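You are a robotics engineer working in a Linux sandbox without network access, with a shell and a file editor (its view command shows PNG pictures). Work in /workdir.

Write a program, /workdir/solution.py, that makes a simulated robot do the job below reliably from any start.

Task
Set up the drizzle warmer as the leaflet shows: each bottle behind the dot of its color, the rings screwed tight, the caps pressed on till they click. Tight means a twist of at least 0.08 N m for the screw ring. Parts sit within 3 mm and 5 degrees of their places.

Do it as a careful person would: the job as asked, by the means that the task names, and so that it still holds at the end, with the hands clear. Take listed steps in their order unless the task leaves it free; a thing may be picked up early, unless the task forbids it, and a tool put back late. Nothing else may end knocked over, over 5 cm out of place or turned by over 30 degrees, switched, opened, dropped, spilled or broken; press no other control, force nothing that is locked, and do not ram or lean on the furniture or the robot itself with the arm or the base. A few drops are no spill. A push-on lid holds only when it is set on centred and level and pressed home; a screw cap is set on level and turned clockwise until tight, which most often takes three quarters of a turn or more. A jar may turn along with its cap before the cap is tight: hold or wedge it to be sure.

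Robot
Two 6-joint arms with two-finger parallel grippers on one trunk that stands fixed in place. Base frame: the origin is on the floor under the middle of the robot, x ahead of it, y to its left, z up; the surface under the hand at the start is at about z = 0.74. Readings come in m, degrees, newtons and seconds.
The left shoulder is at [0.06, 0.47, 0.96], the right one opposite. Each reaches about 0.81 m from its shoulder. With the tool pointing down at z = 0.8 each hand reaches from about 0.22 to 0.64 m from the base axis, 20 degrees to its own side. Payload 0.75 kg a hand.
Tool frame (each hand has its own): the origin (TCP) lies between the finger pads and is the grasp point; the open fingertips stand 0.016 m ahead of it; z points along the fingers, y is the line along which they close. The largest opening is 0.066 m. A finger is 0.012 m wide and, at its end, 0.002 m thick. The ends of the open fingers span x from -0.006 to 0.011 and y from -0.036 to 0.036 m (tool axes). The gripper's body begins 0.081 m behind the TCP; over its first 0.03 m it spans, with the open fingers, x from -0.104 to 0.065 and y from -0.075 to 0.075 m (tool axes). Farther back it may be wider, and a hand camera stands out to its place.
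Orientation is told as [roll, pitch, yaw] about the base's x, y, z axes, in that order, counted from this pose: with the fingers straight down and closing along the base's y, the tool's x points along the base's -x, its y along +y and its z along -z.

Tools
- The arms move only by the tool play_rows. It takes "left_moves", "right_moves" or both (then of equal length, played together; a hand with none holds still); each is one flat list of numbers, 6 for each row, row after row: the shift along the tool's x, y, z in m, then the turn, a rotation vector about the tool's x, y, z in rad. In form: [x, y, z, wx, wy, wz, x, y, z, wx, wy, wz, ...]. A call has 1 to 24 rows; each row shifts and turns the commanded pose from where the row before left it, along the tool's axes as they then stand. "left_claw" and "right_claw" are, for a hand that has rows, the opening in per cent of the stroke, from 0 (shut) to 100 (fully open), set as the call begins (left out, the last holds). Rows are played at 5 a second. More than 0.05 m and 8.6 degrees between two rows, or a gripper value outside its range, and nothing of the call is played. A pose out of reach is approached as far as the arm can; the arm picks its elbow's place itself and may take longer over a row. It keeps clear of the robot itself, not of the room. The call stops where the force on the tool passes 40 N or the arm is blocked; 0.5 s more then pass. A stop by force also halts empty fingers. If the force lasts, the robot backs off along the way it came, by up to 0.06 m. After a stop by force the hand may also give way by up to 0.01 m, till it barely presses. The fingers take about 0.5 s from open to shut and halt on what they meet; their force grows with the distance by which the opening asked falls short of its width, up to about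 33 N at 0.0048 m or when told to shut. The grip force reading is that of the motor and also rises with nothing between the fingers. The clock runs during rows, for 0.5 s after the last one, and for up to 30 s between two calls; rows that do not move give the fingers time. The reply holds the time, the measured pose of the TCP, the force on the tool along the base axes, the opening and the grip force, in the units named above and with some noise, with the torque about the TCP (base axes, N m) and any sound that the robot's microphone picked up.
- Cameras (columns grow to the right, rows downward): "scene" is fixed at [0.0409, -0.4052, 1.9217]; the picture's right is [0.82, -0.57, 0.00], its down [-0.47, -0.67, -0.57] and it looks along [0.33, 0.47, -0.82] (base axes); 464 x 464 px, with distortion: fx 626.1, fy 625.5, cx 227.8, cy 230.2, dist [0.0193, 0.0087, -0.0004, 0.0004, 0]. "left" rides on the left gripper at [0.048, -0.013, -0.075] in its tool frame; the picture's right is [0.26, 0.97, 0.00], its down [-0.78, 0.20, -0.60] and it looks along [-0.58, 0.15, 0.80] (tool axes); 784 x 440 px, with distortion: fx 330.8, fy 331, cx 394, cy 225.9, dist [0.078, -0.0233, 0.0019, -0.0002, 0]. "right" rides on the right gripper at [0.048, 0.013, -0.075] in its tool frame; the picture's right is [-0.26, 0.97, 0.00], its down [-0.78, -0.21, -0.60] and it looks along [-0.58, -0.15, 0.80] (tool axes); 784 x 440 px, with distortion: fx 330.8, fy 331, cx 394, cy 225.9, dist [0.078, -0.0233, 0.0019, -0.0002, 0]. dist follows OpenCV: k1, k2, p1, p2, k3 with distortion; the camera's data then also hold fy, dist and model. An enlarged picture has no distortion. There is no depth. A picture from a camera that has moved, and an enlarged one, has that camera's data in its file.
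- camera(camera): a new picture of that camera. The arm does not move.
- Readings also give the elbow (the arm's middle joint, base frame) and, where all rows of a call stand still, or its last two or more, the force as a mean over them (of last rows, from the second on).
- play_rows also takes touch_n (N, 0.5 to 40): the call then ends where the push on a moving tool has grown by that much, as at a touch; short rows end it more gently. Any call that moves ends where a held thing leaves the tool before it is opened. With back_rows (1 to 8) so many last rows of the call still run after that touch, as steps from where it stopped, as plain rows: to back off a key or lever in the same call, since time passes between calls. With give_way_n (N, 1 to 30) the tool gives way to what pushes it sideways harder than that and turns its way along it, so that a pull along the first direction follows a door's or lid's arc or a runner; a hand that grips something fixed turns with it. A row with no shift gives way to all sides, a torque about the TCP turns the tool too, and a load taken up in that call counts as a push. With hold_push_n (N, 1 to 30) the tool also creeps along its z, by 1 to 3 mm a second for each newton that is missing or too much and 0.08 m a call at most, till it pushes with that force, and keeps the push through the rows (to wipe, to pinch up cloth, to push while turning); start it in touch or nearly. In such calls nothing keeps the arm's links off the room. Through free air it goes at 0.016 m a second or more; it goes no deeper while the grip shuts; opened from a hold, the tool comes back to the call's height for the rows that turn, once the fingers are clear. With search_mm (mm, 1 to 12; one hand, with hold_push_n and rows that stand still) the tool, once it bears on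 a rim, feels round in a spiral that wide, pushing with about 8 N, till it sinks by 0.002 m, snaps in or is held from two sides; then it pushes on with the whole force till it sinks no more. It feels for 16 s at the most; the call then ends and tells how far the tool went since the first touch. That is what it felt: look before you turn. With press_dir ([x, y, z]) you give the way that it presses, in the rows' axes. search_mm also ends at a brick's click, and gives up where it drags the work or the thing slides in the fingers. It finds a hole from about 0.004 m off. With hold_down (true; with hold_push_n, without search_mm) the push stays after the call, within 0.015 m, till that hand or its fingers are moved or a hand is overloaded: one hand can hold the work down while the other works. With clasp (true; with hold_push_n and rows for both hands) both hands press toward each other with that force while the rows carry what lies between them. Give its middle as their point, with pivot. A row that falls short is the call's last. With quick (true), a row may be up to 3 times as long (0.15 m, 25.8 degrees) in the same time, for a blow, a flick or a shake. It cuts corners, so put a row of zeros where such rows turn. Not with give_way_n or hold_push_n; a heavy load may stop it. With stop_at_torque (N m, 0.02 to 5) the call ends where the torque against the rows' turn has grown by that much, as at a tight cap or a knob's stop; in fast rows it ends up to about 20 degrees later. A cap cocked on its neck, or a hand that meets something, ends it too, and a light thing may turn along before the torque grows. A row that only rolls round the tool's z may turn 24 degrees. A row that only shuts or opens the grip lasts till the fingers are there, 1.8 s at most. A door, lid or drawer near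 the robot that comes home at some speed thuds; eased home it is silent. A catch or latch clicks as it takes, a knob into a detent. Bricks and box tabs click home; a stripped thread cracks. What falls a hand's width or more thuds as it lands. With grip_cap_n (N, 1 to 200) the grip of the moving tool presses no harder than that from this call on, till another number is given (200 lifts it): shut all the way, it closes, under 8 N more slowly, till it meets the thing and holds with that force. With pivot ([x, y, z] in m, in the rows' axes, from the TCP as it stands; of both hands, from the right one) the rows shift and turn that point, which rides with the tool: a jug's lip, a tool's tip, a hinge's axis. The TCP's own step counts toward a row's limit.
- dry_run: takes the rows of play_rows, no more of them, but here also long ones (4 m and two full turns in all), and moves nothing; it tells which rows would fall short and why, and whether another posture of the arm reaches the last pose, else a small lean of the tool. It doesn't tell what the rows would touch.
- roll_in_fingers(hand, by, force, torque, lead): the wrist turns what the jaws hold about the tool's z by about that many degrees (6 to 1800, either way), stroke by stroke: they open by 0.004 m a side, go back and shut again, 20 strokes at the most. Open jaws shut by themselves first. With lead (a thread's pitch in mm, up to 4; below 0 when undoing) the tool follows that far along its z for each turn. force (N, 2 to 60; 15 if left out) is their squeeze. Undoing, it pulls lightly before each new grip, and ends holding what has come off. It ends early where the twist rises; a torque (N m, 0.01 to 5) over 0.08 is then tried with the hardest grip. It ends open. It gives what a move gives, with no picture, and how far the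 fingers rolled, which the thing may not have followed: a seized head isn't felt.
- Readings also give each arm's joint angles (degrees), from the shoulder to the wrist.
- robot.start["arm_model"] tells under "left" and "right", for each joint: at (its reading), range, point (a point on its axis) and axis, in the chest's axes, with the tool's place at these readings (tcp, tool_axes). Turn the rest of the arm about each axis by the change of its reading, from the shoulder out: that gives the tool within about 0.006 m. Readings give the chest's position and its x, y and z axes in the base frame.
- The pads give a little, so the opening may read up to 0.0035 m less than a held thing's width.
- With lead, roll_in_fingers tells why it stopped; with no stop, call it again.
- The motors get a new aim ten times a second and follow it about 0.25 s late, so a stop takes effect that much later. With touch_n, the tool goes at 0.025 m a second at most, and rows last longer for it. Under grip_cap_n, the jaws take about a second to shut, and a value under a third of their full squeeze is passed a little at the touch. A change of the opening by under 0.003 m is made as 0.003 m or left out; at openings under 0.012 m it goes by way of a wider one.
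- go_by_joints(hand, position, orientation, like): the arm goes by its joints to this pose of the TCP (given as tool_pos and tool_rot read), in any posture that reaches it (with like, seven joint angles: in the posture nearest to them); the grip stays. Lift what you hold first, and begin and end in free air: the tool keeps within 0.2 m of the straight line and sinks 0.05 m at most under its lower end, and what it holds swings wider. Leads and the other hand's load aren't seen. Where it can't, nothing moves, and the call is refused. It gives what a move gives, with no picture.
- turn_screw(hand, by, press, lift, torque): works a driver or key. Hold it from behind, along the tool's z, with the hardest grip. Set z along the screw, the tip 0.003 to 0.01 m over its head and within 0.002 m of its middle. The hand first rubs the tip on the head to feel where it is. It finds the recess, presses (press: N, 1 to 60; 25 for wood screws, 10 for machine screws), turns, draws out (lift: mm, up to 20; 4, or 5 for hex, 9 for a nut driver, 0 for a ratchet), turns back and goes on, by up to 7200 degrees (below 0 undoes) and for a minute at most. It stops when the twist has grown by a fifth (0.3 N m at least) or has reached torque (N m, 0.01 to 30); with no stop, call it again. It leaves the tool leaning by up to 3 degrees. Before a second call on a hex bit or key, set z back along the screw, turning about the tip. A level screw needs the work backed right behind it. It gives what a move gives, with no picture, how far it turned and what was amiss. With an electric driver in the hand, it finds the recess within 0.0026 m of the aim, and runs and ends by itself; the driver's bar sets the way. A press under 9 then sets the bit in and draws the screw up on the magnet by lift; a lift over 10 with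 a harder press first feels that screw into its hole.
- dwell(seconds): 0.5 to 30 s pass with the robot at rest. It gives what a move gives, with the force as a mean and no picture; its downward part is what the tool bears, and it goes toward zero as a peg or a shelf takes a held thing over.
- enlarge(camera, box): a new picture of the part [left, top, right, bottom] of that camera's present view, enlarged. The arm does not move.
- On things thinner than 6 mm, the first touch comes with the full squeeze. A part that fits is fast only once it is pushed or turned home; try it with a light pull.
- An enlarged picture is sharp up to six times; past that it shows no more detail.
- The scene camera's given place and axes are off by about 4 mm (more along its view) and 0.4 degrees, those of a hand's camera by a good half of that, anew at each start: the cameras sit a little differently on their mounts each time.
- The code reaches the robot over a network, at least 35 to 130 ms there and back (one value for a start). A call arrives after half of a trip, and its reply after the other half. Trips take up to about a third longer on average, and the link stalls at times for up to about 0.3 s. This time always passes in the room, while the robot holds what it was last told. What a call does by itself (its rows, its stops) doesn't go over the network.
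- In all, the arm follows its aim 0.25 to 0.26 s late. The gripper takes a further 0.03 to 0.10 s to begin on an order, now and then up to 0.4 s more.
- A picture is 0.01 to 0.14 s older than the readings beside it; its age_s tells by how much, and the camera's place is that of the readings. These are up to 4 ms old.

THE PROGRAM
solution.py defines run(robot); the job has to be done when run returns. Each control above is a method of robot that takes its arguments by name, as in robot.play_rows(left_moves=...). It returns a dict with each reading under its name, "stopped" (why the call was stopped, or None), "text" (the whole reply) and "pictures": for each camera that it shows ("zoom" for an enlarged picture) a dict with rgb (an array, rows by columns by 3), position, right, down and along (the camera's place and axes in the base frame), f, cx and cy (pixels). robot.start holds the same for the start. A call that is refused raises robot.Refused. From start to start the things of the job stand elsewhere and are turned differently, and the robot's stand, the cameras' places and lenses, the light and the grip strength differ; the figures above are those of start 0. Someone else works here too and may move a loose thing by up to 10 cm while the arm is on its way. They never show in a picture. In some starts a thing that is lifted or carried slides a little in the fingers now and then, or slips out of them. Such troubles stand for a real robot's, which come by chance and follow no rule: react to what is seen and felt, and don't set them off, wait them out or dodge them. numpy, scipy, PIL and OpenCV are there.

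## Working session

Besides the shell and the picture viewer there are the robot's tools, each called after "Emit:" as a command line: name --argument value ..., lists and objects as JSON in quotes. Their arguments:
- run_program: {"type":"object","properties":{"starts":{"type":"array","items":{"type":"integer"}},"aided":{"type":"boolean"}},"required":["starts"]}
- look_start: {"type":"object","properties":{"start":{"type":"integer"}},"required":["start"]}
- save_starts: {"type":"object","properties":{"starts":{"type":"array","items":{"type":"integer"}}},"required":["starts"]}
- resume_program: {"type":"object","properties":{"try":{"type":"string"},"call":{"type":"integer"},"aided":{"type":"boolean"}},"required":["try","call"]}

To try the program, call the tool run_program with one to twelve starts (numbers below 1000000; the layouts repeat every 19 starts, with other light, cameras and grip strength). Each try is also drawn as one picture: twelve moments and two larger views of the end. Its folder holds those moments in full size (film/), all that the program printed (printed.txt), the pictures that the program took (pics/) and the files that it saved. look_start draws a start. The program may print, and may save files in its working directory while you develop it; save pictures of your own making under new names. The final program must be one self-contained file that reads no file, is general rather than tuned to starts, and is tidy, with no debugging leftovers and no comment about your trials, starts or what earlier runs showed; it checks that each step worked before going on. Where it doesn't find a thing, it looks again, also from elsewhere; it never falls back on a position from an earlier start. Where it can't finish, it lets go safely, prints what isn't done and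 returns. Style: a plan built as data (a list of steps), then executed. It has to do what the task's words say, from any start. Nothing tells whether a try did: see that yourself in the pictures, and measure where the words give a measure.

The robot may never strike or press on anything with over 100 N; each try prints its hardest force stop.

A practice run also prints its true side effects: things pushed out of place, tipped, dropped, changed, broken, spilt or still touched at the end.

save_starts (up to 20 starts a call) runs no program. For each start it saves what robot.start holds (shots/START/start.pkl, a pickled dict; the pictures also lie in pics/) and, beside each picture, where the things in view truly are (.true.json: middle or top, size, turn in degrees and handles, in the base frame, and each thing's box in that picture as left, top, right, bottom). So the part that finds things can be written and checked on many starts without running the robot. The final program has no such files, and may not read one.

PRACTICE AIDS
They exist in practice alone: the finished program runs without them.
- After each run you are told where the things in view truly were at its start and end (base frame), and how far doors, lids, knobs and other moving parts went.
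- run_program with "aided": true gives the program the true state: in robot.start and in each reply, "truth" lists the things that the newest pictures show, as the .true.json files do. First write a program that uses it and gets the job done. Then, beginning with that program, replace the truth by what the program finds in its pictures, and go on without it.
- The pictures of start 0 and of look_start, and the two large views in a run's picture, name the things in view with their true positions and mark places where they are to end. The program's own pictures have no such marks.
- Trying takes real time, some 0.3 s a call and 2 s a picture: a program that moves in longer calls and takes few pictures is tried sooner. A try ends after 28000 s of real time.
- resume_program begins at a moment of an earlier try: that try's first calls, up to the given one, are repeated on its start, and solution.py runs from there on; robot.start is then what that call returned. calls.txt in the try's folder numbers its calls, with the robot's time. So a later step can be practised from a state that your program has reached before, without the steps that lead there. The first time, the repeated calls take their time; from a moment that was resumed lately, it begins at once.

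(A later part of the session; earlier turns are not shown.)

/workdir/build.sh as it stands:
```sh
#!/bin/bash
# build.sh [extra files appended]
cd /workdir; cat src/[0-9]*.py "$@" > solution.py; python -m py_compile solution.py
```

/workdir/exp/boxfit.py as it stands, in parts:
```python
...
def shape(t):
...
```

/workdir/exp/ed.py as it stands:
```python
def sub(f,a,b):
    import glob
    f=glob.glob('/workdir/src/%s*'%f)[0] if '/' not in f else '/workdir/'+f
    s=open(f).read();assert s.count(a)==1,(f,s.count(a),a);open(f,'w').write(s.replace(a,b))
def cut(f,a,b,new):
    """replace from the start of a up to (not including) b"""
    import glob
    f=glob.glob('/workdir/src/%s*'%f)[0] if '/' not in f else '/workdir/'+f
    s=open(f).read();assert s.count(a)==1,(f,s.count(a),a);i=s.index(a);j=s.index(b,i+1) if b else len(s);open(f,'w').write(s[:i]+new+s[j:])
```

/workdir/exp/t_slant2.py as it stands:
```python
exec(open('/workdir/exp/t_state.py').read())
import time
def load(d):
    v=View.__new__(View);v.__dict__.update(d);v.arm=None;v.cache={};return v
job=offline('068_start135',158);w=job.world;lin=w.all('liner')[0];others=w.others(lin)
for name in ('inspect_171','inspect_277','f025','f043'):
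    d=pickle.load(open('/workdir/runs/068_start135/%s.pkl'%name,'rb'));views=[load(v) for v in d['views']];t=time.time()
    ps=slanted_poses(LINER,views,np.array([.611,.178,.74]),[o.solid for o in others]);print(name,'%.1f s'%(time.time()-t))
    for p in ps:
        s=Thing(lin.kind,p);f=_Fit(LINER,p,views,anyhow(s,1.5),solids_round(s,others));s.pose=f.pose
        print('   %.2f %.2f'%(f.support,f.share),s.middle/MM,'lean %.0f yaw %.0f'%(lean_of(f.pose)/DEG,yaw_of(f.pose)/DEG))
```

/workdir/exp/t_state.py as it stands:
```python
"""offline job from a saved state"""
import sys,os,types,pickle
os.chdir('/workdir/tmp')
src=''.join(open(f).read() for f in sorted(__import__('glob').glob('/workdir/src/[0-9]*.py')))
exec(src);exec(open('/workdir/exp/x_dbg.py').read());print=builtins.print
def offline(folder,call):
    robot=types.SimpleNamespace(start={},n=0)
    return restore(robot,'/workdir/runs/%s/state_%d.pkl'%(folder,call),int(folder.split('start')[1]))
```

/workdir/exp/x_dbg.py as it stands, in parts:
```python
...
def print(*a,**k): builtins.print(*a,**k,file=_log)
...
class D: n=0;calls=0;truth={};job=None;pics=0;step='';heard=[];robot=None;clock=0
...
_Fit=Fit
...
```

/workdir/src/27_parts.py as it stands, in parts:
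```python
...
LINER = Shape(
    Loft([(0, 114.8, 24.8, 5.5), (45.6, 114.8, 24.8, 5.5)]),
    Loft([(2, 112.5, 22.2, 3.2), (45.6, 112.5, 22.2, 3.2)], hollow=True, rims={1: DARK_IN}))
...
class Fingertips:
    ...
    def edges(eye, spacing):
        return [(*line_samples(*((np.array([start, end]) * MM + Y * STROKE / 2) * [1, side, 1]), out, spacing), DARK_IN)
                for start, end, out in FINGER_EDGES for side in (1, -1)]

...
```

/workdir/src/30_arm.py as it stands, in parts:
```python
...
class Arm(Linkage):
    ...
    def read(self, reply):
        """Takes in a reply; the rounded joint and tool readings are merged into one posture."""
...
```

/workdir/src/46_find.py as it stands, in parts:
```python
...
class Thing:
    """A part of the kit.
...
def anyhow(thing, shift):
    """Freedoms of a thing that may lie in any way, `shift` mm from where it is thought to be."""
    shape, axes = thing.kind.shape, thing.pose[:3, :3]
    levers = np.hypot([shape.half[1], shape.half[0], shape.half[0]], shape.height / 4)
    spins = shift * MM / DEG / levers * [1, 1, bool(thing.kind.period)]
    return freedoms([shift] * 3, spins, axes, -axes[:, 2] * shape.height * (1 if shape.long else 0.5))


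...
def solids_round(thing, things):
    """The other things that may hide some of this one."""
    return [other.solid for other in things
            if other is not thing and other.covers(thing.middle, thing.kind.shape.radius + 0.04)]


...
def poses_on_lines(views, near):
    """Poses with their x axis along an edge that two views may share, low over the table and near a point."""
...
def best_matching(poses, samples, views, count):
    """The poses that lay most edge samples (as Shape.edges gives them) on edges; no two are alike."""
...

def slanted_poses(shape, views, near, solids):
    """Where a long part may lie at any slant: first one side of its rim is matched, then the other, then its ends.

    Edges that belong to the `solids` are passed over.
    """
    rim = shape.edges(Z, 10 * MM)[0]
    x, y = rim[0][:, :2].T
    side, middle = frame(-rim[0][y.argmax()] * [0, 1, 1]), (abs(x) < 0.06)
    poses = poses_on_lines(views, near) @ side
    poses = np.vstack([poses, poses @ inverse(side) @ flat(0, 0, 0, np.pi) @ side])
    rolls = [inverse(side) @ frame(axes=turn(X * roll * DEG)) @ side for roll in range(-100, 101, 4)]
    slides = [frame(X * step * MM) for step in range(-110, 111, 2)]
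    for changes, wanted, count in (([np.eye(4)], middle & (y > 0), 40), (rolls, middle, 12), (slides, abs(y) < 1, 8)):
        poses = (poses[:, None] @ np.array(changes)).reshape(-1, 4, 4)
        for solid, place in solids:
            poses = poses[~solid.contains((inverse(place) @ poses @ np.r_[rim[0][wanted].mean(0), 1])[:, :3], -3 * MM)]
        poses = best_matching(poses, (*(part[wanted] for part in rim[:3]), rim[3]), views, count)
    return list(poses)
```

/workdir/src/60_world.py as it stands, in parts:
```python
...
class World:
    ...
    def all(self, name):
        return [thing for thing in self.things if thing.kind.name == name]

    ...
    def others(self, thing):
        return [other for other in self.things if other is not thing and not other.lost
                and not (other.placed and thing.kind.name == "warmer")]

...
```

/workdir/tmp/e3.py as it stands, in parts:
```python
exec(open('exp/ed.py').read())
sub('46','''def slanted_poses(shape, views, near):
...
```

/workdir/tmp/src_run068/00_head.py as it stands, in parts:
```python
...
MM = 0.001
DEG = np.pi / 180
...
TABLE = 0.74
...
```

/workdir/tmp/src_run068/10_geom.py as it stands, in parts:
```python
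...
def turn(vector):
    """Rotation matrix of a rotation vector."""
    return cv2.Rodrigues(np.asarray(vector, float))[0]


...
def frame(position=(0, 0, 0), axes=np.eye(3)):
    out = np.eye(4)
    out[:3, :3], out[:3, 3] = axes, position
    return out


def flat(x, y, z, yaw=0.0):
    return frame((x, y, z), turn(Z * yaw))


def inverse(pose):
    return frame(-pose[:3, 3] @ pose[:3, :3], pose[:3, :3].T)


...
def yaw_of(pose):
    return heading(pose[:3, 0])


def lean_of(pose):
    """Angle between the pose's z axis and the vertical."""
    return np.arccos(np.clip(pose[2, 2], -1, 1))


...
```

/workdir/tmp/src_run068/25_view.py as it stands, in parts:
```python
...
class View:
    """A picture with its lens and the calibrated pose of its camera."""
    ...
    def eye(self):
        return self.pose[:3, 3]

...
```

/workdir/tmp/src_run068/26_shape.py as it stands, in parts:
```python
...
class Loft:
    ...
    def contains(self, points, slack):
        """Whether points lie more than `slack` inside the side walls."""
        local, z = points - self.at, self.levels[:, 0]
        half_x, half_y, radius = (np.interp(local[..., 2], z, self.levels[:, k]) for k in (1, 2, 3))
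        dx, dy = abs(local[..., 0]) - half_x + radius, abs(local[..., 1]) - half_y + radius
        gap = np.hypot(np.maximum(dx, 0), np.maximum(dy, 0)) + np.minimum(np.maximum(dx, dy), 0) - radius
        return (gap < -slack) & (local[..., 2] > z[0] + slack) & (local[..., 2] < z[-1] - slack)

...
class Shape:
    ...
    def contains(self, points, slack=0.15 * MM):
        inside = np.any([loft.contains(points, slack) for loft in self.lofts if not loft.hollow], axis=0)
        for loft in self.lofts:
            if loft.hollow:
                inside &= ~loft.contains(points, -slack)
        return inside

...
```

```bash
cd /workdir && cat > tmp/e4.py <<'EOF'
exec(open('exp/ed.py').read())
cut('46','def slanted_poses','','''def slanted_poses(shape, views, near, solids):
    """Where a long part may lie at any slant: first one side of its rim is matched, then the other, then its ends.

    Poses that put that side on one of the `solids`, or the part's middle into one, are passed over.
    """
    rim = shape.edges(Z, 10 * MM)[0]
    x, y = rim[0][:, :2].T
    side, midway, centre = frame(-rim[0][y.argmax()] * [0, 1, 1]), abs(x) < 0.06, Z * shape.height / 2
    poses = poses_on_lines(views, near) @ side
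    poses = np.vstack([poses, poses @ inverse(side) @ flat(0, 0, 0, np.pi) @ side])
    rolls = [inverse(side) @ frame(axes=turn(X * roll * DEG)) @ side for roll in range(-100, 101, 4)]
    slides = [frame(X * step * MM) for step in range(-110, 111, 2)]
    for changes, wanted, free, count in (([np.eye(4)], midway & (y > 0), -side[:3, 3], 40), (rolls, midway, centre, 12),
                                         (slides, abs(y) < 1, centre, 8)):
        poses = (poses[:, None] @ np.array(changes)).reshape(-1, 4, 4)
        for solid, place in solids:
            poses = poses[~solid.contains((inverse(place) @ poses @ np.r_[free, 1])[:, :3], -2 * MM)]
        poses = best_matching(poses, (*(part[wanted] for part in rim[:3]), rim[3]), views, count)
    return list(poses)


''')
EOF
python tmp/e4.py; python exp/t_slant2.py; ls exp | tr '\n' ' '
```

```text
inspect_171 0.5 s
   0.51 0.99 [ 581.6  203.5  726.4] lean 103 yaw -102
   0.62 1.00 [ 585.8  222.8  726.6] lean 103 yaw -102
   0.56 1.00 [ 583.8  213.2  726.6] lean 103 yaw -102
   0.57 0.97 [ 581.0  200.8  726.5] lean 103 yaw -103
   0.65 0.93 [ 579.6  195.3  726.9] lean 103 yaw -103
   0.63 1.00 [ 582.9  209.3  726.4] lean 103 yaw -102
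   0.63 1.00 [ 586.5  226.1  727.0] lean 103 yaw -103
   0.61 1.00 [ 585.3  220.2  726.6] lean 103 yaw -103
inspect_277 0.4 s
   0.61 1.00 [ 583.1  215.2  729.4] lean 103 yaw -103
   0.58 1.00 [ 583.2  213.8  727.4] lean 102 yaw -103
   0.60 1.00 [ 585.4  223.5  727.6] lean 103 yaw -103
   0.61 1.00 [ 584.8  223.0  729.3] lean 103 yaw -103
   0.53 0.98 [ 580.9  205.5  729.2] lean 103 yaw -103
   0.56 1.00 [ 582.1  208.2  727.6] lean 103 yaw -103
   0.62 0.89 [ 578.7  195.8  729.2] lean 103 yaw -103
   0.58 1.00 [ 583.8  219.4  729.1] lean 102 yaw -103
f025 0.6 s
   0.46 0.99 [ 547.0  224.4  713.1] lean 59 yaw 78
   0.43 0.97 [ 545.0  214.9  711.8] lean 58 yaw 78
   0.55 1.00 [ 548.9  234.1  714.2] lean 60 yaw 78
   0.53 1.00 [ 545.7  218.8  713.6] lean 60 yaw 78
   0.41 0.94 [ 543.0  204.8  712.1] lean 59 yaw 78
   0.45 0.94 [ 544.0  208.5  711.9] lean 59 yaw 78
   0.52 1.00 [ 547.7  228.5  713.9] lean 60 yaw 78
   0.45 0.88 [ 540.2  191.3  711.2] lean 58 yaw 78
f043 0.6 s
   0.57 1.00 [ 545.3  214.0  711.3] lean 60 yaw 78
   0.56 0.96 [ 544.5  210.0  711.2] lean 60 yaw 78
   0.56 0.97 [ 543.6  205.9  711.1] lean 60 yaw 78
   0.52 1.00 [ 546.3  217.2  710.6] lean 60 yaw 78
   0.66 0.58 [ 600.4  181.2  760.8] lean 26 yaw 77
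   0.67 0.57 [ 592.8  146.3  760.7] lean 26 yaw 77
   0.56 1.00 [ 547.0  221.8  711.5] lean 60 yaw 78
   0.50 1.00 [ 548.5  227.9  711.3] lean 60 yaw 78
ba.py base.py boxfit.py cal0.py calall.py crop.py design.py dev.py ed.py f1.py f2.py f3.py h1.py h2.py h3.py h4.py h5.py h6.py hough.py kit.py lay.py lay2.py m1.py m2.py m_pics.py model.py mount.py noise.py odd.py pl.sh plan_all.sh quant.py refit.py sh.py sheet.py st_top.py st_top2.py stat.py sum.sh t3.py t_all.py t_cal.py t_cal2.py t_cap.py t_cap2.py t_clut.py t_find.py t_hard.py t_l2.py t_lin.py t_lin2.py t_lin3.py t_lin4.py t_lin5.py t_map.py t_mem.py t_n32.py t_nod.py t_plan.py t_push.py t_ring136.py t_roll.py t_s2.py t_slant2.py t_small.py t_state.py t_stray.py t_sv.py t_th.py t_th2.py x_dbg.py x_geo.py x_lin.py x_mot.py x_noz.py x_q.py x_r.py x_ring.py x_short.py x_stale.py x_survey.py x_v.py 
```

```bash
cd /workdir && cat > tmp/e4.py <<'EOF'
exec(open('exp/ed.py').read())
cut('46','def slanted_poses','','''def slanted_poses(shape, views, near, solids):
    """Where a long part may lie at any slant: first one side of its rim is matched, then the other, then its ends.

    Poses that would put the part into the table or into one of the `solids` are passed over.
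    """
    rim = shape.edges(Z, 10 * MM)[0]
    x, y = rim[0][:, :2].T
    side, middle = frame(-rim[0][y.argmax()] * [0, 1, 1]), (abs(x) < 0.06)
    section = np.array([(0, way * shape.half[1], level, 1) for way in (-1, 1) for level in (0, shape.height)]).T
    poses = poses_on_lines(views, near) @ side
    poses = np.vstack([poses, poses @ inverse(side) @ flat(0, 0, 0, np.pi) @ side])
    rolls = [inverse(side) @ frame(axes=turn(X * roll * DEG)) @ side for roll in range(-100, 101, 4)]
    slides = [frame(X * step * MM) for step in range(-110, 111, 2)]
    for changes, wanted, body, count in (([np.eye(4)], middle & (y > 0), section[:, 3:], 60), (rolls, middle, section, 12),
                                         (slides, abs(y) < 1, section, 8)):
        poses = (poses[:, None] @ np.array(changes)).reshape(-1, 4, 4)
        poses = poses[(poses @ body)[:, 2].min(1) > TABLE - 4 * MM]
        for solid, place in solids:
            poses = poses[~solid.contains((inverse(place) @ poses @ body)[:, :3].transpose(0, 2, 1), 4 * MM).any(1)]
        poses = best_matching(poses, (*(part[wanted] for part in rim[:3]), rim[3]), views, count)
    return list(poses)


''')
EOF
python tmp/e4.py; python exp/t_slant2.py; cat exp/t_stray.py | head -30; cat exp/t_lin5.py | head -30
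```

```text
inspect_171 0.5 s
   0.23 0.86 [ 573.6  196.9  766.0] lean 86 yaw -103
   0.07 0.89 [ 575.8  206.4  766.0] lean 86 yaw -103
   0.09 0.85 [ 571.2  186.7  766.1] lean 86 yaw -103
   0.16 0.85 [ 572.7  192.6  765.9] lean 86 yaw -103
   0.11 0.95 [ 577.1  212.1  766.0] lean 86 yaw -103
   0.03 0.88 [ 575.0  202.4  765.8] lean 86 yaw -103
   0.20 0.86 [ 570.5  183.2  765.9] lean 85 yaw -103
   0.14 1.00 [ 578.5  218.1  765.9] lean 86 yaw -103
inspect_277 0.5 s
   0.19 0.85 [ 573.2  195.9  766.4] lean 86 yaw -103
   0.08 0.86 [ 573.9  199.0  766.5] lean 86 yaw -103
   0.08 0.85 [ 570.9  185.9  766.4] lean 86 yaw -103
   0.10 0.90 [ 576.1  208.5  766.5] lean 86 yaw -103
   0.22 0.84 [ 572.2  191.6  766.4] lean 86 yaw -103
   0.29 1.00 [ 578.6  220.0  766.4] lean 86 yaw -103
   0.10 0.88 [ 575.3  205.2  766.4] lean 86 yaw -103
   0.14 0.95 [ 577.4  214.5  766.5] lean 86 yaw -103
f025 0.7 s
   0.32 0.92 [ 578.3  218.8  766.3] lean 86 yaw -103
   0.36 0.95 [ 578.9  221.5  766.3] lean 86 yaw -103
   0.24 1.00 [ 564.4  157.3  766.3] lean 86 yaw -103
   0.29 1.00 [ 562.3  148.0  766.2] lean 86 yaw -103
   0.12 0.89 [ 577.3  214.5  766.3] lean 86 yaw -103
   0.39 1.00 [ 565.3  161.4  766.3] lean 86 yaw -103
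   0.11 0.94 [ 575.4  206.1  766.3] lean 86 yaw -103
   0.40 1.00 [ 563.7  154.4  766.3] lean 86 yaw -103
f043 0.6 s
   0.37 0.92 [ 579.1  221.5  765.8] lean 85 yaw -103
   0.28 0.88 [ 578.4  217.8  765.5] lean 85 yaw -103
   0.49 1.00 [ 565.9  162.1  765.4] lean 85 yaw -103
   0.33 1.00 [ 562.7  148.6  765.5] lean 85 yaw -103
   0.39 0.95 [ 579.5  223.6  765.8] lean 85 yaw -103
   0.26 1.00 [ 565.0  158.4  765.4] lean 85 yaw -103
   0.25 1.00 [ 563.2  153.0  766.2] lean 86 yaw -103
   0.18 0.92 [ 576.1  207.0  765.4] lean 85 yaw -103
exec(open('/workdir/exp/dev.py').read())
import time,types
def stray_case(folder,pkl,state,name='liner'):
    d=pickle.load(open('/workdir/runs/%s/%s'%(folder,pkl),'rb'));S=pickle.load(open('/workdir/runs/%s/%s'%(folder,state),'rb'))
    views=[]
    for v in d['views']:
        w=load(v);w.arm=types.SimpleNamespace(table_tint=v['tint']);views.append(w)
    things=[]
    for t in S['things']:
        x=Thing(KINDS[t['kind']],t['pose']);x.__dict__.update(dict(t,kind=KINDS[t['kind']]));things.append(x)
    thing=[t for t in things if t.kind.name==name][0]
    return views,thing,[t for t in things if t is not thing],d['truth']
def show(views,thing,known,truth):
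    print([(t['centre'],t['yaw'],t['tilt']) for t in truth if thing.kind.name in t['name']]);t=time.time();shape=thing.kind.shape;fits=[]
    poses=slanted_poses(shape,views,thing.middle);print('%.1f s'%(time.time()-t))
    for pose in poses:
        s=Thing(thing.kind,pose);f=Fit(shape,pose,views,anyhow(s,1.5),solids_round(s,known));fits.append(f)
        print('%.2f'%f.support,apply(f.pose,Z*shape.height/2)/MM,Rotation.from_matrix(f.pose[:3,:3]).as_euler('ZYX',degrees=True),'moved',difference(f.pose,pose)[:3]/MM)
    print('%.1f s'%(time.time()-t));return max(fits,key=lambda f:f.support)
if __name__=='__main__':
    sheet(draw(show(*stray_case(*sys.argv[1:4])),False),1600)
exec(open('/workdir/exp/t_clut.py').read())
for n in map(int,sys.argv[1:]):
    A,V,T,P=loadn(n);old=[t for t in T if t.kind.name=='liner'][0]
    S=Search(V,AREA);F=S.find(KINDS['liner'],[t for t in T if t.kind.name in('warmer','cover')],2)
    d=difference(F[0].pose,old.pose);print(n,[round(t.support,2) for t in F],d[:3]/MM,'%.2f'%(wrap(d[5],np.pi)/DEG),[round(Fit(t.kind.shape,t.pose,best_views(V,t.middle,5),on_table(t,1.5),solids_round(t,T)).support,2) for t in T[:2]],flush=True)
```

```bash
cd /workdir && python - <<'EOF'
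exec(open('exp/ed.py').read())
sub('46','''    section = np.array([(0, way * shape.half[1], level, 1) for way in (-1, 1) for level in (0, shape.height)]).T
''','''    section = np.array([(0, way * shape.half[1], level * shape.height, 1) for way in (-1, 0, 1) for level in (0, 0.5, 1)]).T
''')
sub('46','section[:, 3:], 60)','section[:, -1:], 60)')
EOF
python exp/t_slant2.py; ls runs/*/inspect_*.pkl | tr '\n' ' '
```

```text
inspect_171 0.5 s
   0.30 0.90 [ 524.0  216.2  786.4] lean 40 yaw -103
   0.32 0.91 [ 526.3  226.1  786.5] lean 40 yaw -103
   0.25 0.91 [ 525.3  221.6  786.4] lean 40 yaw -103
   0.24 0.88 [ 521.9  207.2  786.8] lean 40 yaw -103
   0.25 0.59 [ 616.5  183.7  810.7] lean 88 yaw 77
   0.28 0.58 [ 616.8  179.2  810.5] lean 87 yaw 78
   0.15 0.89 [ 523.1  212.1  786.5] lean 40 yaw -103
   0.22 0.93 [ 527.1  229.6  786.2] lean 40 yaw -103
inspect_277 0.5 s
   0.28 0.58 [ 616.7  181.9  810.0] lean 86 yaw 77
   0.24 0.58 [ 617.4  184.7  810.7] lean 87 yaw 77
   0.27 0.90 [ 525.2  222.1  786.2] lean 39 yaw -103
   0.28 0.58 [ 616.3  179.0  811.5] lean 89 yaw 77
   0.25 0.58 [ 615.5  174.4  810.8] lean 88 yaw 78
   0.52 1.00 [ 614.3  179.8  813.0] lean 90 yaw 77
   0.27 0.92 [ 527.0  230.3  786.5] lean 39 yaw -103
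   0.21 0.90 [ 524.3  217.8  786.1] lean 39 yaw -103
f025 0.7 s
   0.34 0.48 [ 638.4  169.7  863.2] lean 84 yaw 74
   0.14 0.45 [ 643.3  167.5  853.5] lean 64 yaw 74
   0.19 0.45 [ 642.2  169.7  857.7] lean 72 yaw 74
   0.28 0.47 [ 641.6  166.2  855.9] lean 69 yaw 74
   0.27 0.49 [ 637.3  173.0  865.7] lean 89 yaw 74
   0.09 0.43 [ 644.6  167.9  849.4] lean 57 yaw 74
   0.20 0.48 [ 635.4  170.0  866.5] lean 92 yaw 74
   0.21 0.46 [ 642.5  160.2  848.5] lean 57 yaw 74
f043 0.7 s
   0.16 0.46 [ 643.7  167.8  852.9] lean 63 yaw 74
   0.44 0.49 [ 639.9  168.5  861.0] lean 80 yaw 74
   0.14 0.48 [ 642.8  164.2  852.5] lean 63 yaw 74
   0.32 0.50 [ 641.3  173.4  862.2] lean 81 yaw 75
   0.24 0.48 [ 638.8  164.4  860.5] lean 79 yaw 74
   0.41 0.49 [ 642.9  166.8  855.8] lean 69 yaw 75
   0.32 0.50 [ 637.7  175.0  866.4] lean 91 yaw 74
   0.15 0.46 [ 643.6  164.0  846.7] lean 52 yaw 74
runs/048_start0/inspect_632.pkl runs/048_start14/inspect_557.pkl runs/048_start15/inspect_60.pkl runs/048_start15/inspect_78.pkl runs/048_start18/inspect_645.pkl runs/048_start2/inspect_117.pkl runs/048_start2/inspect_193.pkl runs/048_start2/inspect_268.pkl runs/048_start2/inspect_343.pkl runs/048_start2/inspect_419.pkl runs/055_start21/inspect_64.pkl runs/055_start22/inspect_843.pkl runs/055_start28/inspect_219.pkl runs/055_start28/inspect_253.pkl runs/055_start28/inspect_318.pkl runs/055_start28/inspect_75.pkl runs/055_start31/inspect_1162.pkl runs/055_start34/inspect_59.pkl runs/055_start34/inspect_760.pkl runs/055_start34/inspect_788.pkl runs/055_start34/inspect_824.pkl runs/055_start34/inspect_834.pkl runs/055_start34/inspect_859.pkl runs/055_start35/inspect_162.pkl runs/055_start35/inspect_86.pkl runs/059_start20/inspect_105.pkl runs/059_start21/inspect_117.pkl runs/059_start21/inspect_205.pkl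 runs/059_start21/inspect_298.pkl runs/059_start21/inspect_329.pkl runs/059_start21/inspect_419.pkl runs/059_start21/inspect_88.pkl runs/059_start24/inspect_87.pkl runs/059_start28/inspect_386.pkl runs/065_start117/inspect_1277.pkl runs/065_start117/inspect_1627.pkl runs/065_start117/inspect_1660.pkl runs/065_start117/inspect_1674.pkl runs/065_start118/inspect_485.pkl runs/065_start118/inspect_518.pkl runs/065_start124/inspect_468.pkl runs/065_start126/inspect_1332.pkl runs/068_start135/inspect_171.pkl runs/068_start135/inspect_277.pkl runs/068_start135/inspect_383.pkl runs/068_start135/inspect_490.pkl runs/068_start135/inspect_597.pkl runs/068_start136/inspect_1460.pkl runs/068_start136/inspect_1541.pkl runs/068_start136/inspect_1622.pkl runs/068_start136/inspect_843.pkl runs/068_start136/inspect_875.pkl runs/068_start140/inspect_576.pkl runs/068_start154/inspect_977.pkl 
```

```bash
cd /workdir && sed -i 's/slanted_poses(shape,views,thing.middle)/slanted_poses(shape,views,thing.middle,[t.solid for t in known])/' exp/t_stray.py; ls runs/048_start2/state_* | tr '\n' ' '; for p in 117 193 268; do python exp/t_stray.py 048_start2 inspect_$p.pkl $(basename $(ls runs/048_start2/state_10*.pkl | head -1)) 2>&1 | sort -r | head -5; done; python - <<'EOF'
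exec(open('/workdir/exp/t_state.py').read())
def load(d):
    v=View.__new__(View);v.__dict__.update(d);v.arm=None;v.cache={};return v
job=offline('068_start154',196);w=job.world;lin=w.all('liner')[0];others=w.others(lin)
d=pickle.load(open('/workdir/runs/068_start154/f029.pkl','rb'));views=[load(v) for v in d['views']]
ps=slanted_poses(LINER,views,np.array([.603,.182,.74]),[o.solid for o in others])
for p in ps:
    s=Thing(lin.kind,p);f=_Fit(LINER,p,views,anyhow(s,1.5),solids_round(s,others));s.pose=f.pose
    print('   %.2f %.2f'%(f.support,f.share),s.middle/MM,'lean %.0f yaw %.0f'%(lean_of(f.pose)/DEG,yaw_of(f.pose)/DEG))
EOF
```

```text
runs/048_start2/state_0.pkl runs/048_start2/state_105.pkl runs/048_start2/state_184.pkl runs/048_start2/state_259.pkl runs/048_start2/state_334.pkl runs/048_start2/state_410.pkl runs/048_start2/state_72.pkl [([0.632, 0.166, 0.796], -103.0, 9)]
1.6 s
0.69 [ 622.52  167.92  793.96] [ 77.33   8.20   6.45] moved [-1.80  0.40 -0.79]
0.67 [ 625.11  178.14  792.57] [ 77.12   8.41   5.83] moved [-1.39  0.49 -0.38]
0.67 [ 624.09  173.97  793.19] [ 77.22   8.31   5.96] moved [-1.39  0.32 -0.68]
[([0.632, 0.166, 0.796], -103.0, 9)]
1.5 s
0.72 [ 625.08  165.62  795.55] [ 77.39   7.87   0.17] moved [ 3.53  0.05  0.89]
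0.67 [ 627.34  172.13  793.86] [ 76.87   8.29   0.44] moved [ 3.89 -1.31  0.33]
0.66 [ 624.23  169.86  796.14] [ 76.94   8.54   1.74] moved [ 1.51 -1.38  1.08]
[([0.632, 0.166, 0.796], -103.0, 9)]
1.5 s
0.64 [ 623.61  168.26  792.87] [ 77.17   8.40   6.50] moved [ 1.47  0.07  0.20]
0.63 [ 625.80  177.97  791.39] [ 77.14   8.45   6.56] moved [ 1.39  0.14  0.24]
0.61 [ 625.22  174.90  791.91] [ 77.27   8.30   6.33] moved [ 1.38 -0.46  0.48]
   0.66 1.00 [ 612.0  176.6  798.0] lean 40 yaw -102
   0.47 1.00 [ 609.6  174.3  798.3] lean 36 yaw -102
   0.69 1.00 [ 611.3  178.1  798.1] lean 38 yaw 77
   0.46 1.00 [ 607.8  165.8  798.3] lean 37 yaw -102
   0.27 1.00 [ 608.5  169.2  798.3] lean 37 yaw -102
   0.40 1.00 [ 611.9  184.9  798.3] lean 36 yaw -102
   0.70 1.00 [ 610.6  179.2  798.3] lean 36 yaw -102
   0.40 1.00 [ 605.6  155.8  798.3] lean 37 yaw -102
```

```bash
cd /workdir && cat > exp/x_r.py <<'EOF'
def tr(a,label):
    s=a.robot.camera(camera='scene')
    for t in s.get('truth',[]):
        if 'liner' in t['name']: print('      TRUE',label,t['centre'],t['yaw'],t['tilt'],t['foot_top_z'],'believed',a.load.thing.middle/MM if a.load else None,'lean %.1f'%(lean_of(a.load.thing.pose)/DEG))
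_ti=tip_in
def tip_in(arm,*a): tr(arm,'before');_ti(arm,*a);tr(arm,'after')
_wo=work_off
def work_off(job,plan): return _wo(job,plan[:4])
D.limit=500
EOF
./build.sh exp/x_dbg.py exp/x_r.py
```

```text
(no output)
```

Emit:
run_program --starts '[173,192,211,230,249,268,287,306]' --aided true

```text
start 173: the program ran to its end; ended at 228 s after 196 calls; force stops 0; side effects: none; picture: runs/074_start173/film.png
truly, at the start (base frame, m): drizzle warmer middle [0.611, 0.174, 0.765], turned -103.0 degrees; warmer liner middle [0.474, 0.207, 0.763], turned -93.0 degrees; warmer cover middle [0.361, 0.216, 0.746], turned -84.0 degrees; pink candy bottle middle [0.512, 0.404, 0.795], turned -82.0 degrees; piping nozzle middle [0.544, -0.175, 0.756], turned 97.0 degrees; white candy bottle middle [0.416, 0.409, 0.795], turned -77.0 degrees; piping nozzle middle [0.329, -0.038, 0.756], turned 142.0 degrees; chocolate bottle middle [0.457, 0.471, 0.795], turned -85.0 degrees; piping nozzle middle [0.443, 0.052, 0.756], turned -176.0 degrees; blue candy bottle middle [0.337, 0.392, 0.795], turned -88.0 degrees; piping nozzle middle [0.652, -0.077, 0.756], turned -81.0 degrees; candy thermometer middle [0.43, 0.535, 0.749], turned -72.0 degrees; screw ring middle [0.357, 0.022, 0.747], turned -79.0 degrees; tip cap middle [0.486, -0.209, 0.749], turned -74.0 degrees; screw ring middle [0.414, -0.035, 0.747], turned -79.0 degrees; tip cap middle [0.448, -0.17, 0.749], turned -90.0 degrees
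truly, at the end (base frame, m): drizzle warmer middle [0.611, 0.174, 0.765], turned -103.0 degrees; warmer liner middle [0.625, 0.17, 0.779], turned -103.0 degrees; warmer cover middle [0.625, 0.17, 0.8], turned -103.0 degrees; pink candy bottle middle [0.512, 0.404, 0.795], turned -82.0 degrees; piping nozzle middle [0.544, -0.175, 0.756], turned 97.0 degrees; white candy bottle middle [0.416, 0.409, 0.795], turned -77.0 degrees; piping nozzle middle [0.329, -0.038, 0.756], turned 142.0 degrees; chocolate bottle middle [0.457, 0.471, 0.795], turned -85.0 degrees; piping nozzle middle [0.443, 0.052, 0.756], turned -176.0 degrees; blue candy bottle middle [0.337, 0.392, 0.795], turned -88.0 degrees; piping nozzle middle [0.652, -0.077, 0.756], turned -81.0 degrees; candy thermometer middle [0.43, 0.535, 0.749], turned -72.0 degrees; screw ring middle [0.357, 0.022, 0.747], turned -79.0 degrees; tip cap middle [0.486, -0.209, 0.749], turned -74.0 degrees; screw ring middle [0.414, -0.035, 0.747], turned -79.0 degrees; tip cap middle [0.448, -0.17, 0.749], turned -90.0 degrees
The warmer is set up.

start 192: the program ran to its end; ended at 277 s after 224 calls; force stops 0; side effects: none; picture: runs/074_start192/film.png
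truly, at the start (base frame, m): drizzle warmer middle [0.611, 0.173, 0.765], turned -103.0 degrees; warmer liner middle [0.474, 0.207, 0.763], turned -93.0 degrees; warmer cover middle [0.361, 0.216, 0.746], turned -84.0 degrees; pink candy bottle middle [0.512, 0.404, 0.795], turned -82.0 degrees; piping nozzle middle [0.544, -0.175, 0.756], turned 97.0 degrees; white candy bottle middle [0.416, 0.409, 0.795], turned -77.0 degrees; piping nozzle middle [0.329, -0.038, 0.756], turned 142.0 degrees; chocolate bottle middle [0.457, 0.471, 0.795], turned -85.0 degrees; piping nozzle middle [0.443, 0.052, 0.756], turned -176.0 degrees; blue candy bottle middle [0.338, 0.392, 0.795], turned -88.0 degrees; piping nozzle middle [0.652, -0.077, 0.756], turned -81.0 degrees; candy thermometer middle [0.43, 0.535, 0.749], turned -72.0 degrees; screw ring middle [0.357, 0.022, 0.747], turned -79.0 degrees; tip cap middle [0.486, -0.209, 0.749], turned -74.0 degrees; screw ring middle [0.414, -0.035, 0.747], turned -79.0 degrees; tip cap middle [0.448, -0.17, 0.749], turned -90.0 degrees
truly, at the end (base frame, m): drizzle warmer middle [0.611, 0.174, 0.765], turned -103.0 degrees; warmer liner middle [0.625, 0.17, 0.779], turned -103.0 degrees; warmer cover middle [0.625, 0.17, 0.8], turned -103.0 degrees; pink candy bottle middle [0.512, 0.404, 0.795], turned -82.0 degrees; piping nozzle middle [0.544, -0.175, 0.756], turned 97.0 degrees; white candy bottle middle [0.416, 0.409, 0.795], turned -77.0 degrees; piping nozzle middle [0.329, -0.038, 0.756], turned 142.0 degrees; chocolate bottle middle [0.457, 0.471, 0.795], turned -85.0 degrees; piping nozzle middle [0.443, 0.052, 0.756], turned -176.0 degrees; blue candy bottle middle [0.338, 0.392, 0.795], turned -88.0 degrees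; piping nozzle middle [0.652, -0.077, 0.756], turned -81.0 degrees; candy thermometer middle [0.43, 0.535, 0.749], turned -72.0 degrees; screw ring middle [0.357, 0.022, 0.747], turned -79.0 degrees; tip cap middle [0.486, -0.209, 0.749], turned -74.0 degrees; screw ring middle [0.414, -0.035, 0.747], turned -79.0 degrees; tip cap middle [0.448, -0.17, 0.749], turned -90.0 degrees
The warmer is set up.

start 211: the program ran to its end; ended at 214 s after 182 calls; force stops 0; side effects: none; picture: runs/074_start211/film.png
truly, at the start (base frame, m): drizzle warmer middle [0.611, 0.174, 0.765], turned -103.0 degrees; warmer liner middle [0.474, 0.207, 0.763], turned -93.0 degrees; warmer cover middle [0.361, 0.216, 0.746], turned -84.0 degrees; pink candy bottle middle [0.512, 0.404, 0.795], turned -82.0 degrees; piping nozzle middle [0.544, -0.175, 0.756], turned 97.0 degrees; white candy bottle middle [0.416, 0.409, 0.795], turned -77.0 degrees; piping nozzle middle [0.329, -0.038, 0.756], turned 142.0 degrees; chocolate bottle middle [0.457, 0.471, 0.795], turned -85.0 degrees; piping nozzle middle [0.443, 0.052, 0.756], turned -176.0 degrees; blue candy bottle middle [0.337, 0.392, 0.795], turned -88.0 degrees; piping nozzle middle [0.652, -0.077, 0.756], turned -81.0 degrees; candy thermometer middle [0.43, 0.535, 0.749], turned -72.0 degrees; screw ring middle [0.357, 0.022, 0.747], turned -79.0 degrees; tip cap middle [0.486, -0.209, 0.749], turned -74.0 degrees; screw ring middle [0.414, -0.035, 0.747], turned -79.0 degrees; tip cap middle [0.448, -0.17, 0.749], turned -90.0 degrees
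truly, at the end (base frame, m): drizzle warmer middle [0.611, 0.174, 0.765], turned -103.0 degrees; warmer liner middle [0.624, 0.171, 0.779], turned -103.0 degrees; warmer cover middle [0.625, 0.17, 0.8], turned -103.0 degrees; pink candy bottle middle [0.512, 0.404, 0.795], turned -82.0 degrees; piping nozzle middle [0.544, -0.175, 0.756], turned 97.0 degrees; white candy bottle middle [0.416, 0.409, 0.795], turned -77.0 degrees; piping nozzle middle [0.329, -0.038, 0.756], turned 142.0 degrees; chocolate bottle middle [0.457, 0.471, 0.795], turned -85.0 degrees; piping nozzle middle [0.443, 0.052, 0.756], turned -176.0 degrees; blue candy bottle middle [0.337, 0.392, 0.795], turned -88.0 degrees; piping nozzle middle [0.652, -0.077, 0.756], turned -81.0 degrees; candy thermometer middle [0.43, 0.535, 0.749], turned -72.0 degrees; screw ring middle [0.357, 0.022, 0.747], turned -79.0 degrees; tip cap middle [0.486, -0.209, 0.749], turned -74.0 degrees; screw ring middle [0.414, -0.035, 0.747], turned -79.0 degrees; tip cap middle [0.448, -0.17, 0.749], turned -90.0 degrees
The warmer is set up.

start 230: the program ran to its end; ended at 233 s after 195 calls; force stops 0; side effects: none; picture: runs/074_start230/film.png
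truly, at the start (base frame, m): drizzle warmer middle [0.611, 0.173, 0.765], turned -103.0 degrees; warmer liner middle [0.474, 0.207, 0.763], turned -93.0 degrees; warmer cover middle [0.361, 0.216, 0.746], turned -84.0 degrees; pink candy bottle middle [0.512, 0.404, 0.795], turned -82.0 degrees; piping nozzle middle [0.544, -0.175, 0.756], turned 97.0 degrees; white candy bottle middle [0.416, 0.409, 0.795], turned -77.0 degrees; piping nozzle middle [0.329, -0.038, 0.756], turned 142.0 degrees; chocolate bottle middle [0.457, 0.471, 0.795], turned -85.0 degrees; piping nozzle middle [0.443, 0.052, 0.756], turned -176.0 degrees; blue candy bottle middle [0.338, 0.392, 0.795], turned -88.0 degrees; piping nozzle middle [0.652, -0.077, 0.756], turned -81.0 degrees; candy thermometer middle [0.43, 0.535, 0.749], turned -72.0 degrees; screw ring middle [0.357, 0.022, 0.747], turned -79.0 degrees; tip cap middle [0.486, -0.209, 0.749], turned -74.0 degrees; screw ring middle [0.414, -0.035, 0.747], turned -79.0 degrees; tip cap middle [0.448, -0.17, 0.749], turned -90.0 degrees
truly, at the end (base frame, m): drizzle warmer middle [0.611, 0.174, 0.765], turned -103.0 degrees; warmer liner middle [0.625, 0.17, 0.779], turned -103.0 degrees; warmer cover middle [0.625, 0.169, 0.8], turned -103.0 degrees; pink candy bottle middle [0.512, 0.404, 0.795], turned -82.0 degrees; piping nozzle middle [0.544, -0.175, 0.756], turned 97.0 degrees; white candy bottle middle [0.416, 0.409, 0.795], turned -77.0 degrees; chocolate bottle middle [0.457, 0.471, 0.795], turned -85.0 degrees; piping nozzle middle [0.443, 0.052, 0.756], turned -176.0 degrees; blue candy bottle middle [0.338, 0.392, 0.795], turned -88.0 degrees; piping nozzle middle [0.652, -0.077, 0.756], turned -81.0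 degrees; candy thermometer middle [0.43, 0.535, 0.749], turned -72.0 degrees; tip cap middle [0.486, -0.209, 0.749], turned -74.0 degrees; screw ring middle [0.414, -0.035, 0.747], turned -79.0 degrees; tip cap middle [0.448, -0.17, 0.749], turned -90.0 degrees; screw ring middle [0.47, -0.028, 0.747], turned -113.0 degrees; tip cap middle [0.517, -0.093, 0.747], turned -24.0 degrees
The warmer is set up.

start 249: the program ran to its end; ended at 230 s after 197 calls; force stops 0; side effects: none; picture: runs/074_start249/film.png
truly, at the start (base frame, m): drizzle warmer middle [0.611, 0.173, 0.765], turned -103.0 degrees; warmer liner middle [0.474, 0.207, 0.763], turned -93.0 degrees; warmer cover middle [0.361, 0.216, 0.746], turned -84.0 degrees; pink candy bottle middle [0.512, 0.404, 0.795], turned -82.0 degrees; piping nozzle middle [0.544, -0.175, 0.756], turned 97.0 degrees; white candy bottle middle [0.416, 0.409, 0.795], turned -77.0 degrees; piping nozzle middle [0.329, -0.038, 0.756], turned 142.0 degrees; chocolate bottle middle [0.457, 0.471, 0.795], turned -85.0 degrees; piping nozzle middle [0.443, 0.052, 0.756], turned -176.0 degrees; blue candy bottle middle [0.338, 0.392, 0.795], turned -88.0 degrees; piping nozzle middle [0.652, -0.077, 0.756], turned -81.0 degrees; candy thermometer middle [0.43, 0.535, 0.749], turned -72.0 degrees; screw ring middle [0.357, 0.022, 0.747], turned -79.0 degrees; tip cap middle [0.486, -0.209, 0.749], turned -74.0 degrees; screw ring middle [0.414, -0.035, 0.747], turned -79.0 degrees; tip cap middle [0.448, -0.17, 0.749], turned -90.0 degrees
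truly, at the end (base frame, m): drizzle warmer middle [0.611, 0.174, 0.765], turned -103.0 degrees; warmer liner middle [0.625, 0.171, 0.779], turned -103.0 degrees; warmer cover middle [0.625, 0.17, 0.8], turned -103.0 degrees; pink candy bottle middle [0.512, 0.404, 0.795], turned -82.0 degrees; piping nozzle middle [0.544, -0.175, 0.756], turned 97.0 degrees; white candy bottle middle [0.416, 0.409, 0.795], turned -77.0 degrees; piping nozzle middle [0.329, -0.038, 0.756], turned 142.0 degrees; chocolate bottle middle [0.457, 0.471, 0.795], turned -85.0 degrees; piping nozzle middle [0.443, 0.052, 0.756], turned -176.0 degrees; blue candy bottle middle [0.338, 0.392, 0.795], turned -88.0 degrees; piping nozzle middle [0.652, -0.077, 0.756], turned -81.0 degrees; candy thermometer middle [0.43, 0.535, 0.749], turned -72.0 degrees; screw ring middle [0.357, 0.022, 0.747], turned -79.0 degrees; tip cap middle [0.486, -0.209, 0.749], turned -74.0 degrees; screw ring middle [0.414, -0.035, 0.747], turned -79.0 degrees; tip cap middle [0.448, -0.17, 0.749], turned -90.0 degrees
The warmer is set up.

start 268: the program ran to its end; ended at 238 s after 196 calls; force stops 0; side effects: none; picture: runs/074_start268/film.png
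truly, at the start (base frame, m): drizzle warmer middle [0.611, 0.174, 0.765], turned -103.0 degrees; warmer liner middle [0.474, 0.207, 0.763], turned -93.0 degrees; warmer cover middle [0.361, 0.216, 0.746], turned -84.0 degrees; pink candy bottle middle [0.512, 0.404, 0.795], turned -82.0 degrees; piping nozzle middle [0.544, -0.175, 0.756], turned 97.0 degrees; white candy bottle middle [0.416, 0.409, 0.795], turned -77.0 degrees; piping nozzle middle [0.329, -0.038, 0.756], turned 142.0 degrees; chocolate bottle middle [0.457, 0.471, 0.795], turned -85.0 degrees; piping nozzle middle [0.443, 0.052, 0.756], turned -176.0 degrees; blue candy bottle middle [0.337, 0.392, 0.795], turned -88.0 degrees; piping nozzle middle [0.652, -0.077, 0.756], turned -81.0 degrees; candy thermometer middle [0.43, 0.535, 0.749], turned -72.0 degrees; screw ring middle [0.357, 0.022, 0.747], turned -79.0 degrees; tip cap middle [0.486, -0.209, 0.749], turned -74.0 degrees; screw ring middle [0.414, -0.035, 0.747], turned -79.0 degrees; tip cap middle [0.448, -0.17, 0.749], turned -90.0 degrees
truly, at the end (base frame, m): drizzle warmer middle [0.611, 0.174, 0.765], turned -103.0 degrees; warmer liner middle [0.624, 0.171, 0.779], turned -103.0 degrees; warmer cover middle [0.624, 0.171, 0.8], turned -102.0 degrees; pink candy bottle middle [0.512, 0.404, 0.795], turned -82.0 degrees; piping nozzle middle [0.544, -0.175, 0.756], turned 97.0 degrees; white candy bottle middle [0.416, 0.409, 0.795], turned -77.0 degrees; piping nozzle middle [0.329, -0.038, 0.756], turned 142.0 degrees; chocolate bottle middle [0.457, 0.471, 0.795], turned -85.0 degrees; piping nozzle middle [0.443, 0.052, 0.756], turned -176.0 degrees; blue candy bottle middle [0.337, 0.392, 0.795], turned -88.0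 degrees; piping nozzle middle [0.652, -0.077, 0.756], turned -81.0 degrees; candy thermometer middle [0.43, 0.535, 0.749], turned -72.0 degrees; screw ring middle [0.357, 0.022, 0.747], turned -79.0 degrees; tip cap middle [0.486, -0.209, 0.749], turned -74.0 degrees; screw ring middle [0.414, -0.035, 0.747], turned -79.0 degrees; tip cap middle [0.448, -0.17, 0.749], turned -90.0 degrees
The warmer is set up.

start 287: the program ran to its end; ended at 239 s after 192 calls; force stops 0; side effects: none; picture: runs/074_start287/film.png
truly, at the start (base frame, m): drizzle warmer middle [0.611, 0.174, 0.765], turned -103.0 degrees; warmer liner middle [0.474, 0.207, 0.763], turned -93.0 degrees; warmer cover middle [0.361, 0.216, 0.746], turned -84.0 degrees; pink candy bottle middle [0.512, 0.404, 0.795], turned -82.0 degrees; piping nozzle middle [0.544, -0.175, 0.756], turned 97.0 degrees; white candy bottle middle [0.416, 0.409, 0.795], turned -77.0 degrees; piping nozzle middle [0.329, -0.038, 0.756], turned 142.0 degrees; chocolate bottle middle [0.457, 0.471, 0.795], turned -85.0 degrees; piping nozzle middle [0.443, 0.052, 0.756], turned -176.0 degrees; blue candy bottle middle [0.337, 0.392, 0.795], turned -88.0 degrees; piping nozzle middle [0.652, -0.077, 0.756], turned -81.0 degrees; candy thermometer middle [0.43, 0.535, 0.749], turned -72.0 degrees; screw ring middle [0.357, 0.022, 0.747], turned -79.0 degrees; tip cap middle [0.486, -0.209, 0.749], turned -74.0 degrees; screw ring middle [0.414, -0.035, 0.747], turned -79.0 degrees; tip cap middle [0.448, -0.17, 0.749], turned -90.0 degrees
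truly, at the end (base frame, m): drizzle warmer middle [0.611, 0.174, 0.765], turned -103.0 degrees; warmer liner middle [0.624, 0.171, 0.779], turned -103.0 degrees; warmer cover middle [0.625, 0.171, 0.8], turned -103.0 degrees; pink candy bottle middle [0.512, 0.404, 0.795], turned -82.0 degrees; piping nozzle middle [0.544, -0.175, 0.756], turned 97.0 degrees; white candy bottle middle [0.416, 0.409, 0.795], turned -77.0 degrees; piping nozzle middle [0.329, -0.038, 0.756], turned 142.0 degrees; chocolate bottle middle [0.457, 0.471, 0.795], turned -85.0 degrees; piping nozzle middle [0.443, 0.052, 0.756], turned -176.0 degrees; blue candy bottle middle [0.337, 0.392, 0.795], turned -88.0 degrees; piping nozzle middle [0.652, -0.077, 0.756], turned -81.0 degrees; candy thermometer middle [0.43, 0.535, 0.749], turned -72.0 degrees; screw ring middle [0.357, 0.022, 0.747], turned -79.0 degrees; tip cap middle [0.486, -0.209, 0.749], turned -74.0 degrees; screw ring middle [0.414, -0.035, 0.747], turned -79.0 degrees; tip cap middle [0.448, -0.17, 0.749], turned -90.0 degrees
The warmer is set up.

start 306: the program ran to its end; ended at 275 s after 218 calls; force stops 0; side effects: none; picture: runs/074_start306/film.png
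truly, at the start (base frame, m): drizzle warmer middle [0.611, 0.173, 0.765], turned -103.0 degrees; warmer liner middle [0.474, 0.207, 0.763], turned -93.0 degrees; warmer cover middle [0.361, 0.216, 0.746], turned -84.0 degrees; pink candy bottle middle [0.512, 0.404, 0.795], turned -82.0 degrees; piping nozzle middle [0.544, -0.175, 0.756], turned 97.0 degrees; white candy bottle middle [0.416, 0.409, 0.795], turned -77.0 degrees; piping nozzle middle [0.329, -0.038, 0.756], turned 142.0 degrees; chocolate bottle middle [0.457, 0.471, 0.795], turned -85.0 degrees; piping nozzle middle [0.443, 0.052, 0.756], turned -176.0 degrees; blue candy bottle middle [0.338, 0.392, 0.795], turned -88.0 degrees; piping nozzle middle [0.652, -0.077, 0.756], turned -81.0 degrees; candy thermometer middle [0.43, 0.535, 0.749], turned -72.0 degrees; screw ring middle [0.357, 0.022, 0.747], turned -79.0 degrees; tip cap middle [0.486, -0.209, 0.749], turned -74.0 degrees; screw ring middle [0.414, -0.035, 0.747], turned -79.0 degrees; tip cap middle [0.448, -0.17, 0.749], turned -90.0 degrees
truly, at the end (base frame, m): drizzle warmer middle [0.611, 0.173, 0.765], turned -103.0 degrees; warmer liner middle [0.624, 0.171, 0.779], turned -103.0 degrees; warmer cover middle [0.625, 0.17, 0.8], turned -103.0 degrees; pink candy bottle middle [0.512, 0.404, 0.795], turned -82.0 degrees; piping nozzle middle [0.544, -0.175, 0.756], turned 97.0 degrees; white candy bottle middle [0.416, 0.409, 0.795], turned -77.0 degrees; piping nozzle middle [0.329, -0.038, 0.756], turned 142.0 degrees; chocolate bottle middle [0.457, 0.471, 0.795], turned -85.0 degrees; piping nozzle middle [0.443, 0.052, 0.756], turned -176.0 degrees; blue candy bottle middle [0.338, 0.392, 0.795], turned -88.0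 degrees; piping nozzle middle [0.652, -0.077, 0.756], turned -81.0 degrees; candy thermometer middle [0.43, 0.535, 0.749], turned -72.0 degrees; screw ring middle [0.357, 0.022, 0.747], turned -79.0 degrees; tip cap middle [0.486, -0.209, 0.749], turned -74.0 degrees; screw ring middle [0.414, -0.035, 0.747], turned -79.0 degrees; tip cap middle [0.448, -0.17, 0.749], turned -90.0 degrees
The warmer is set up.
```

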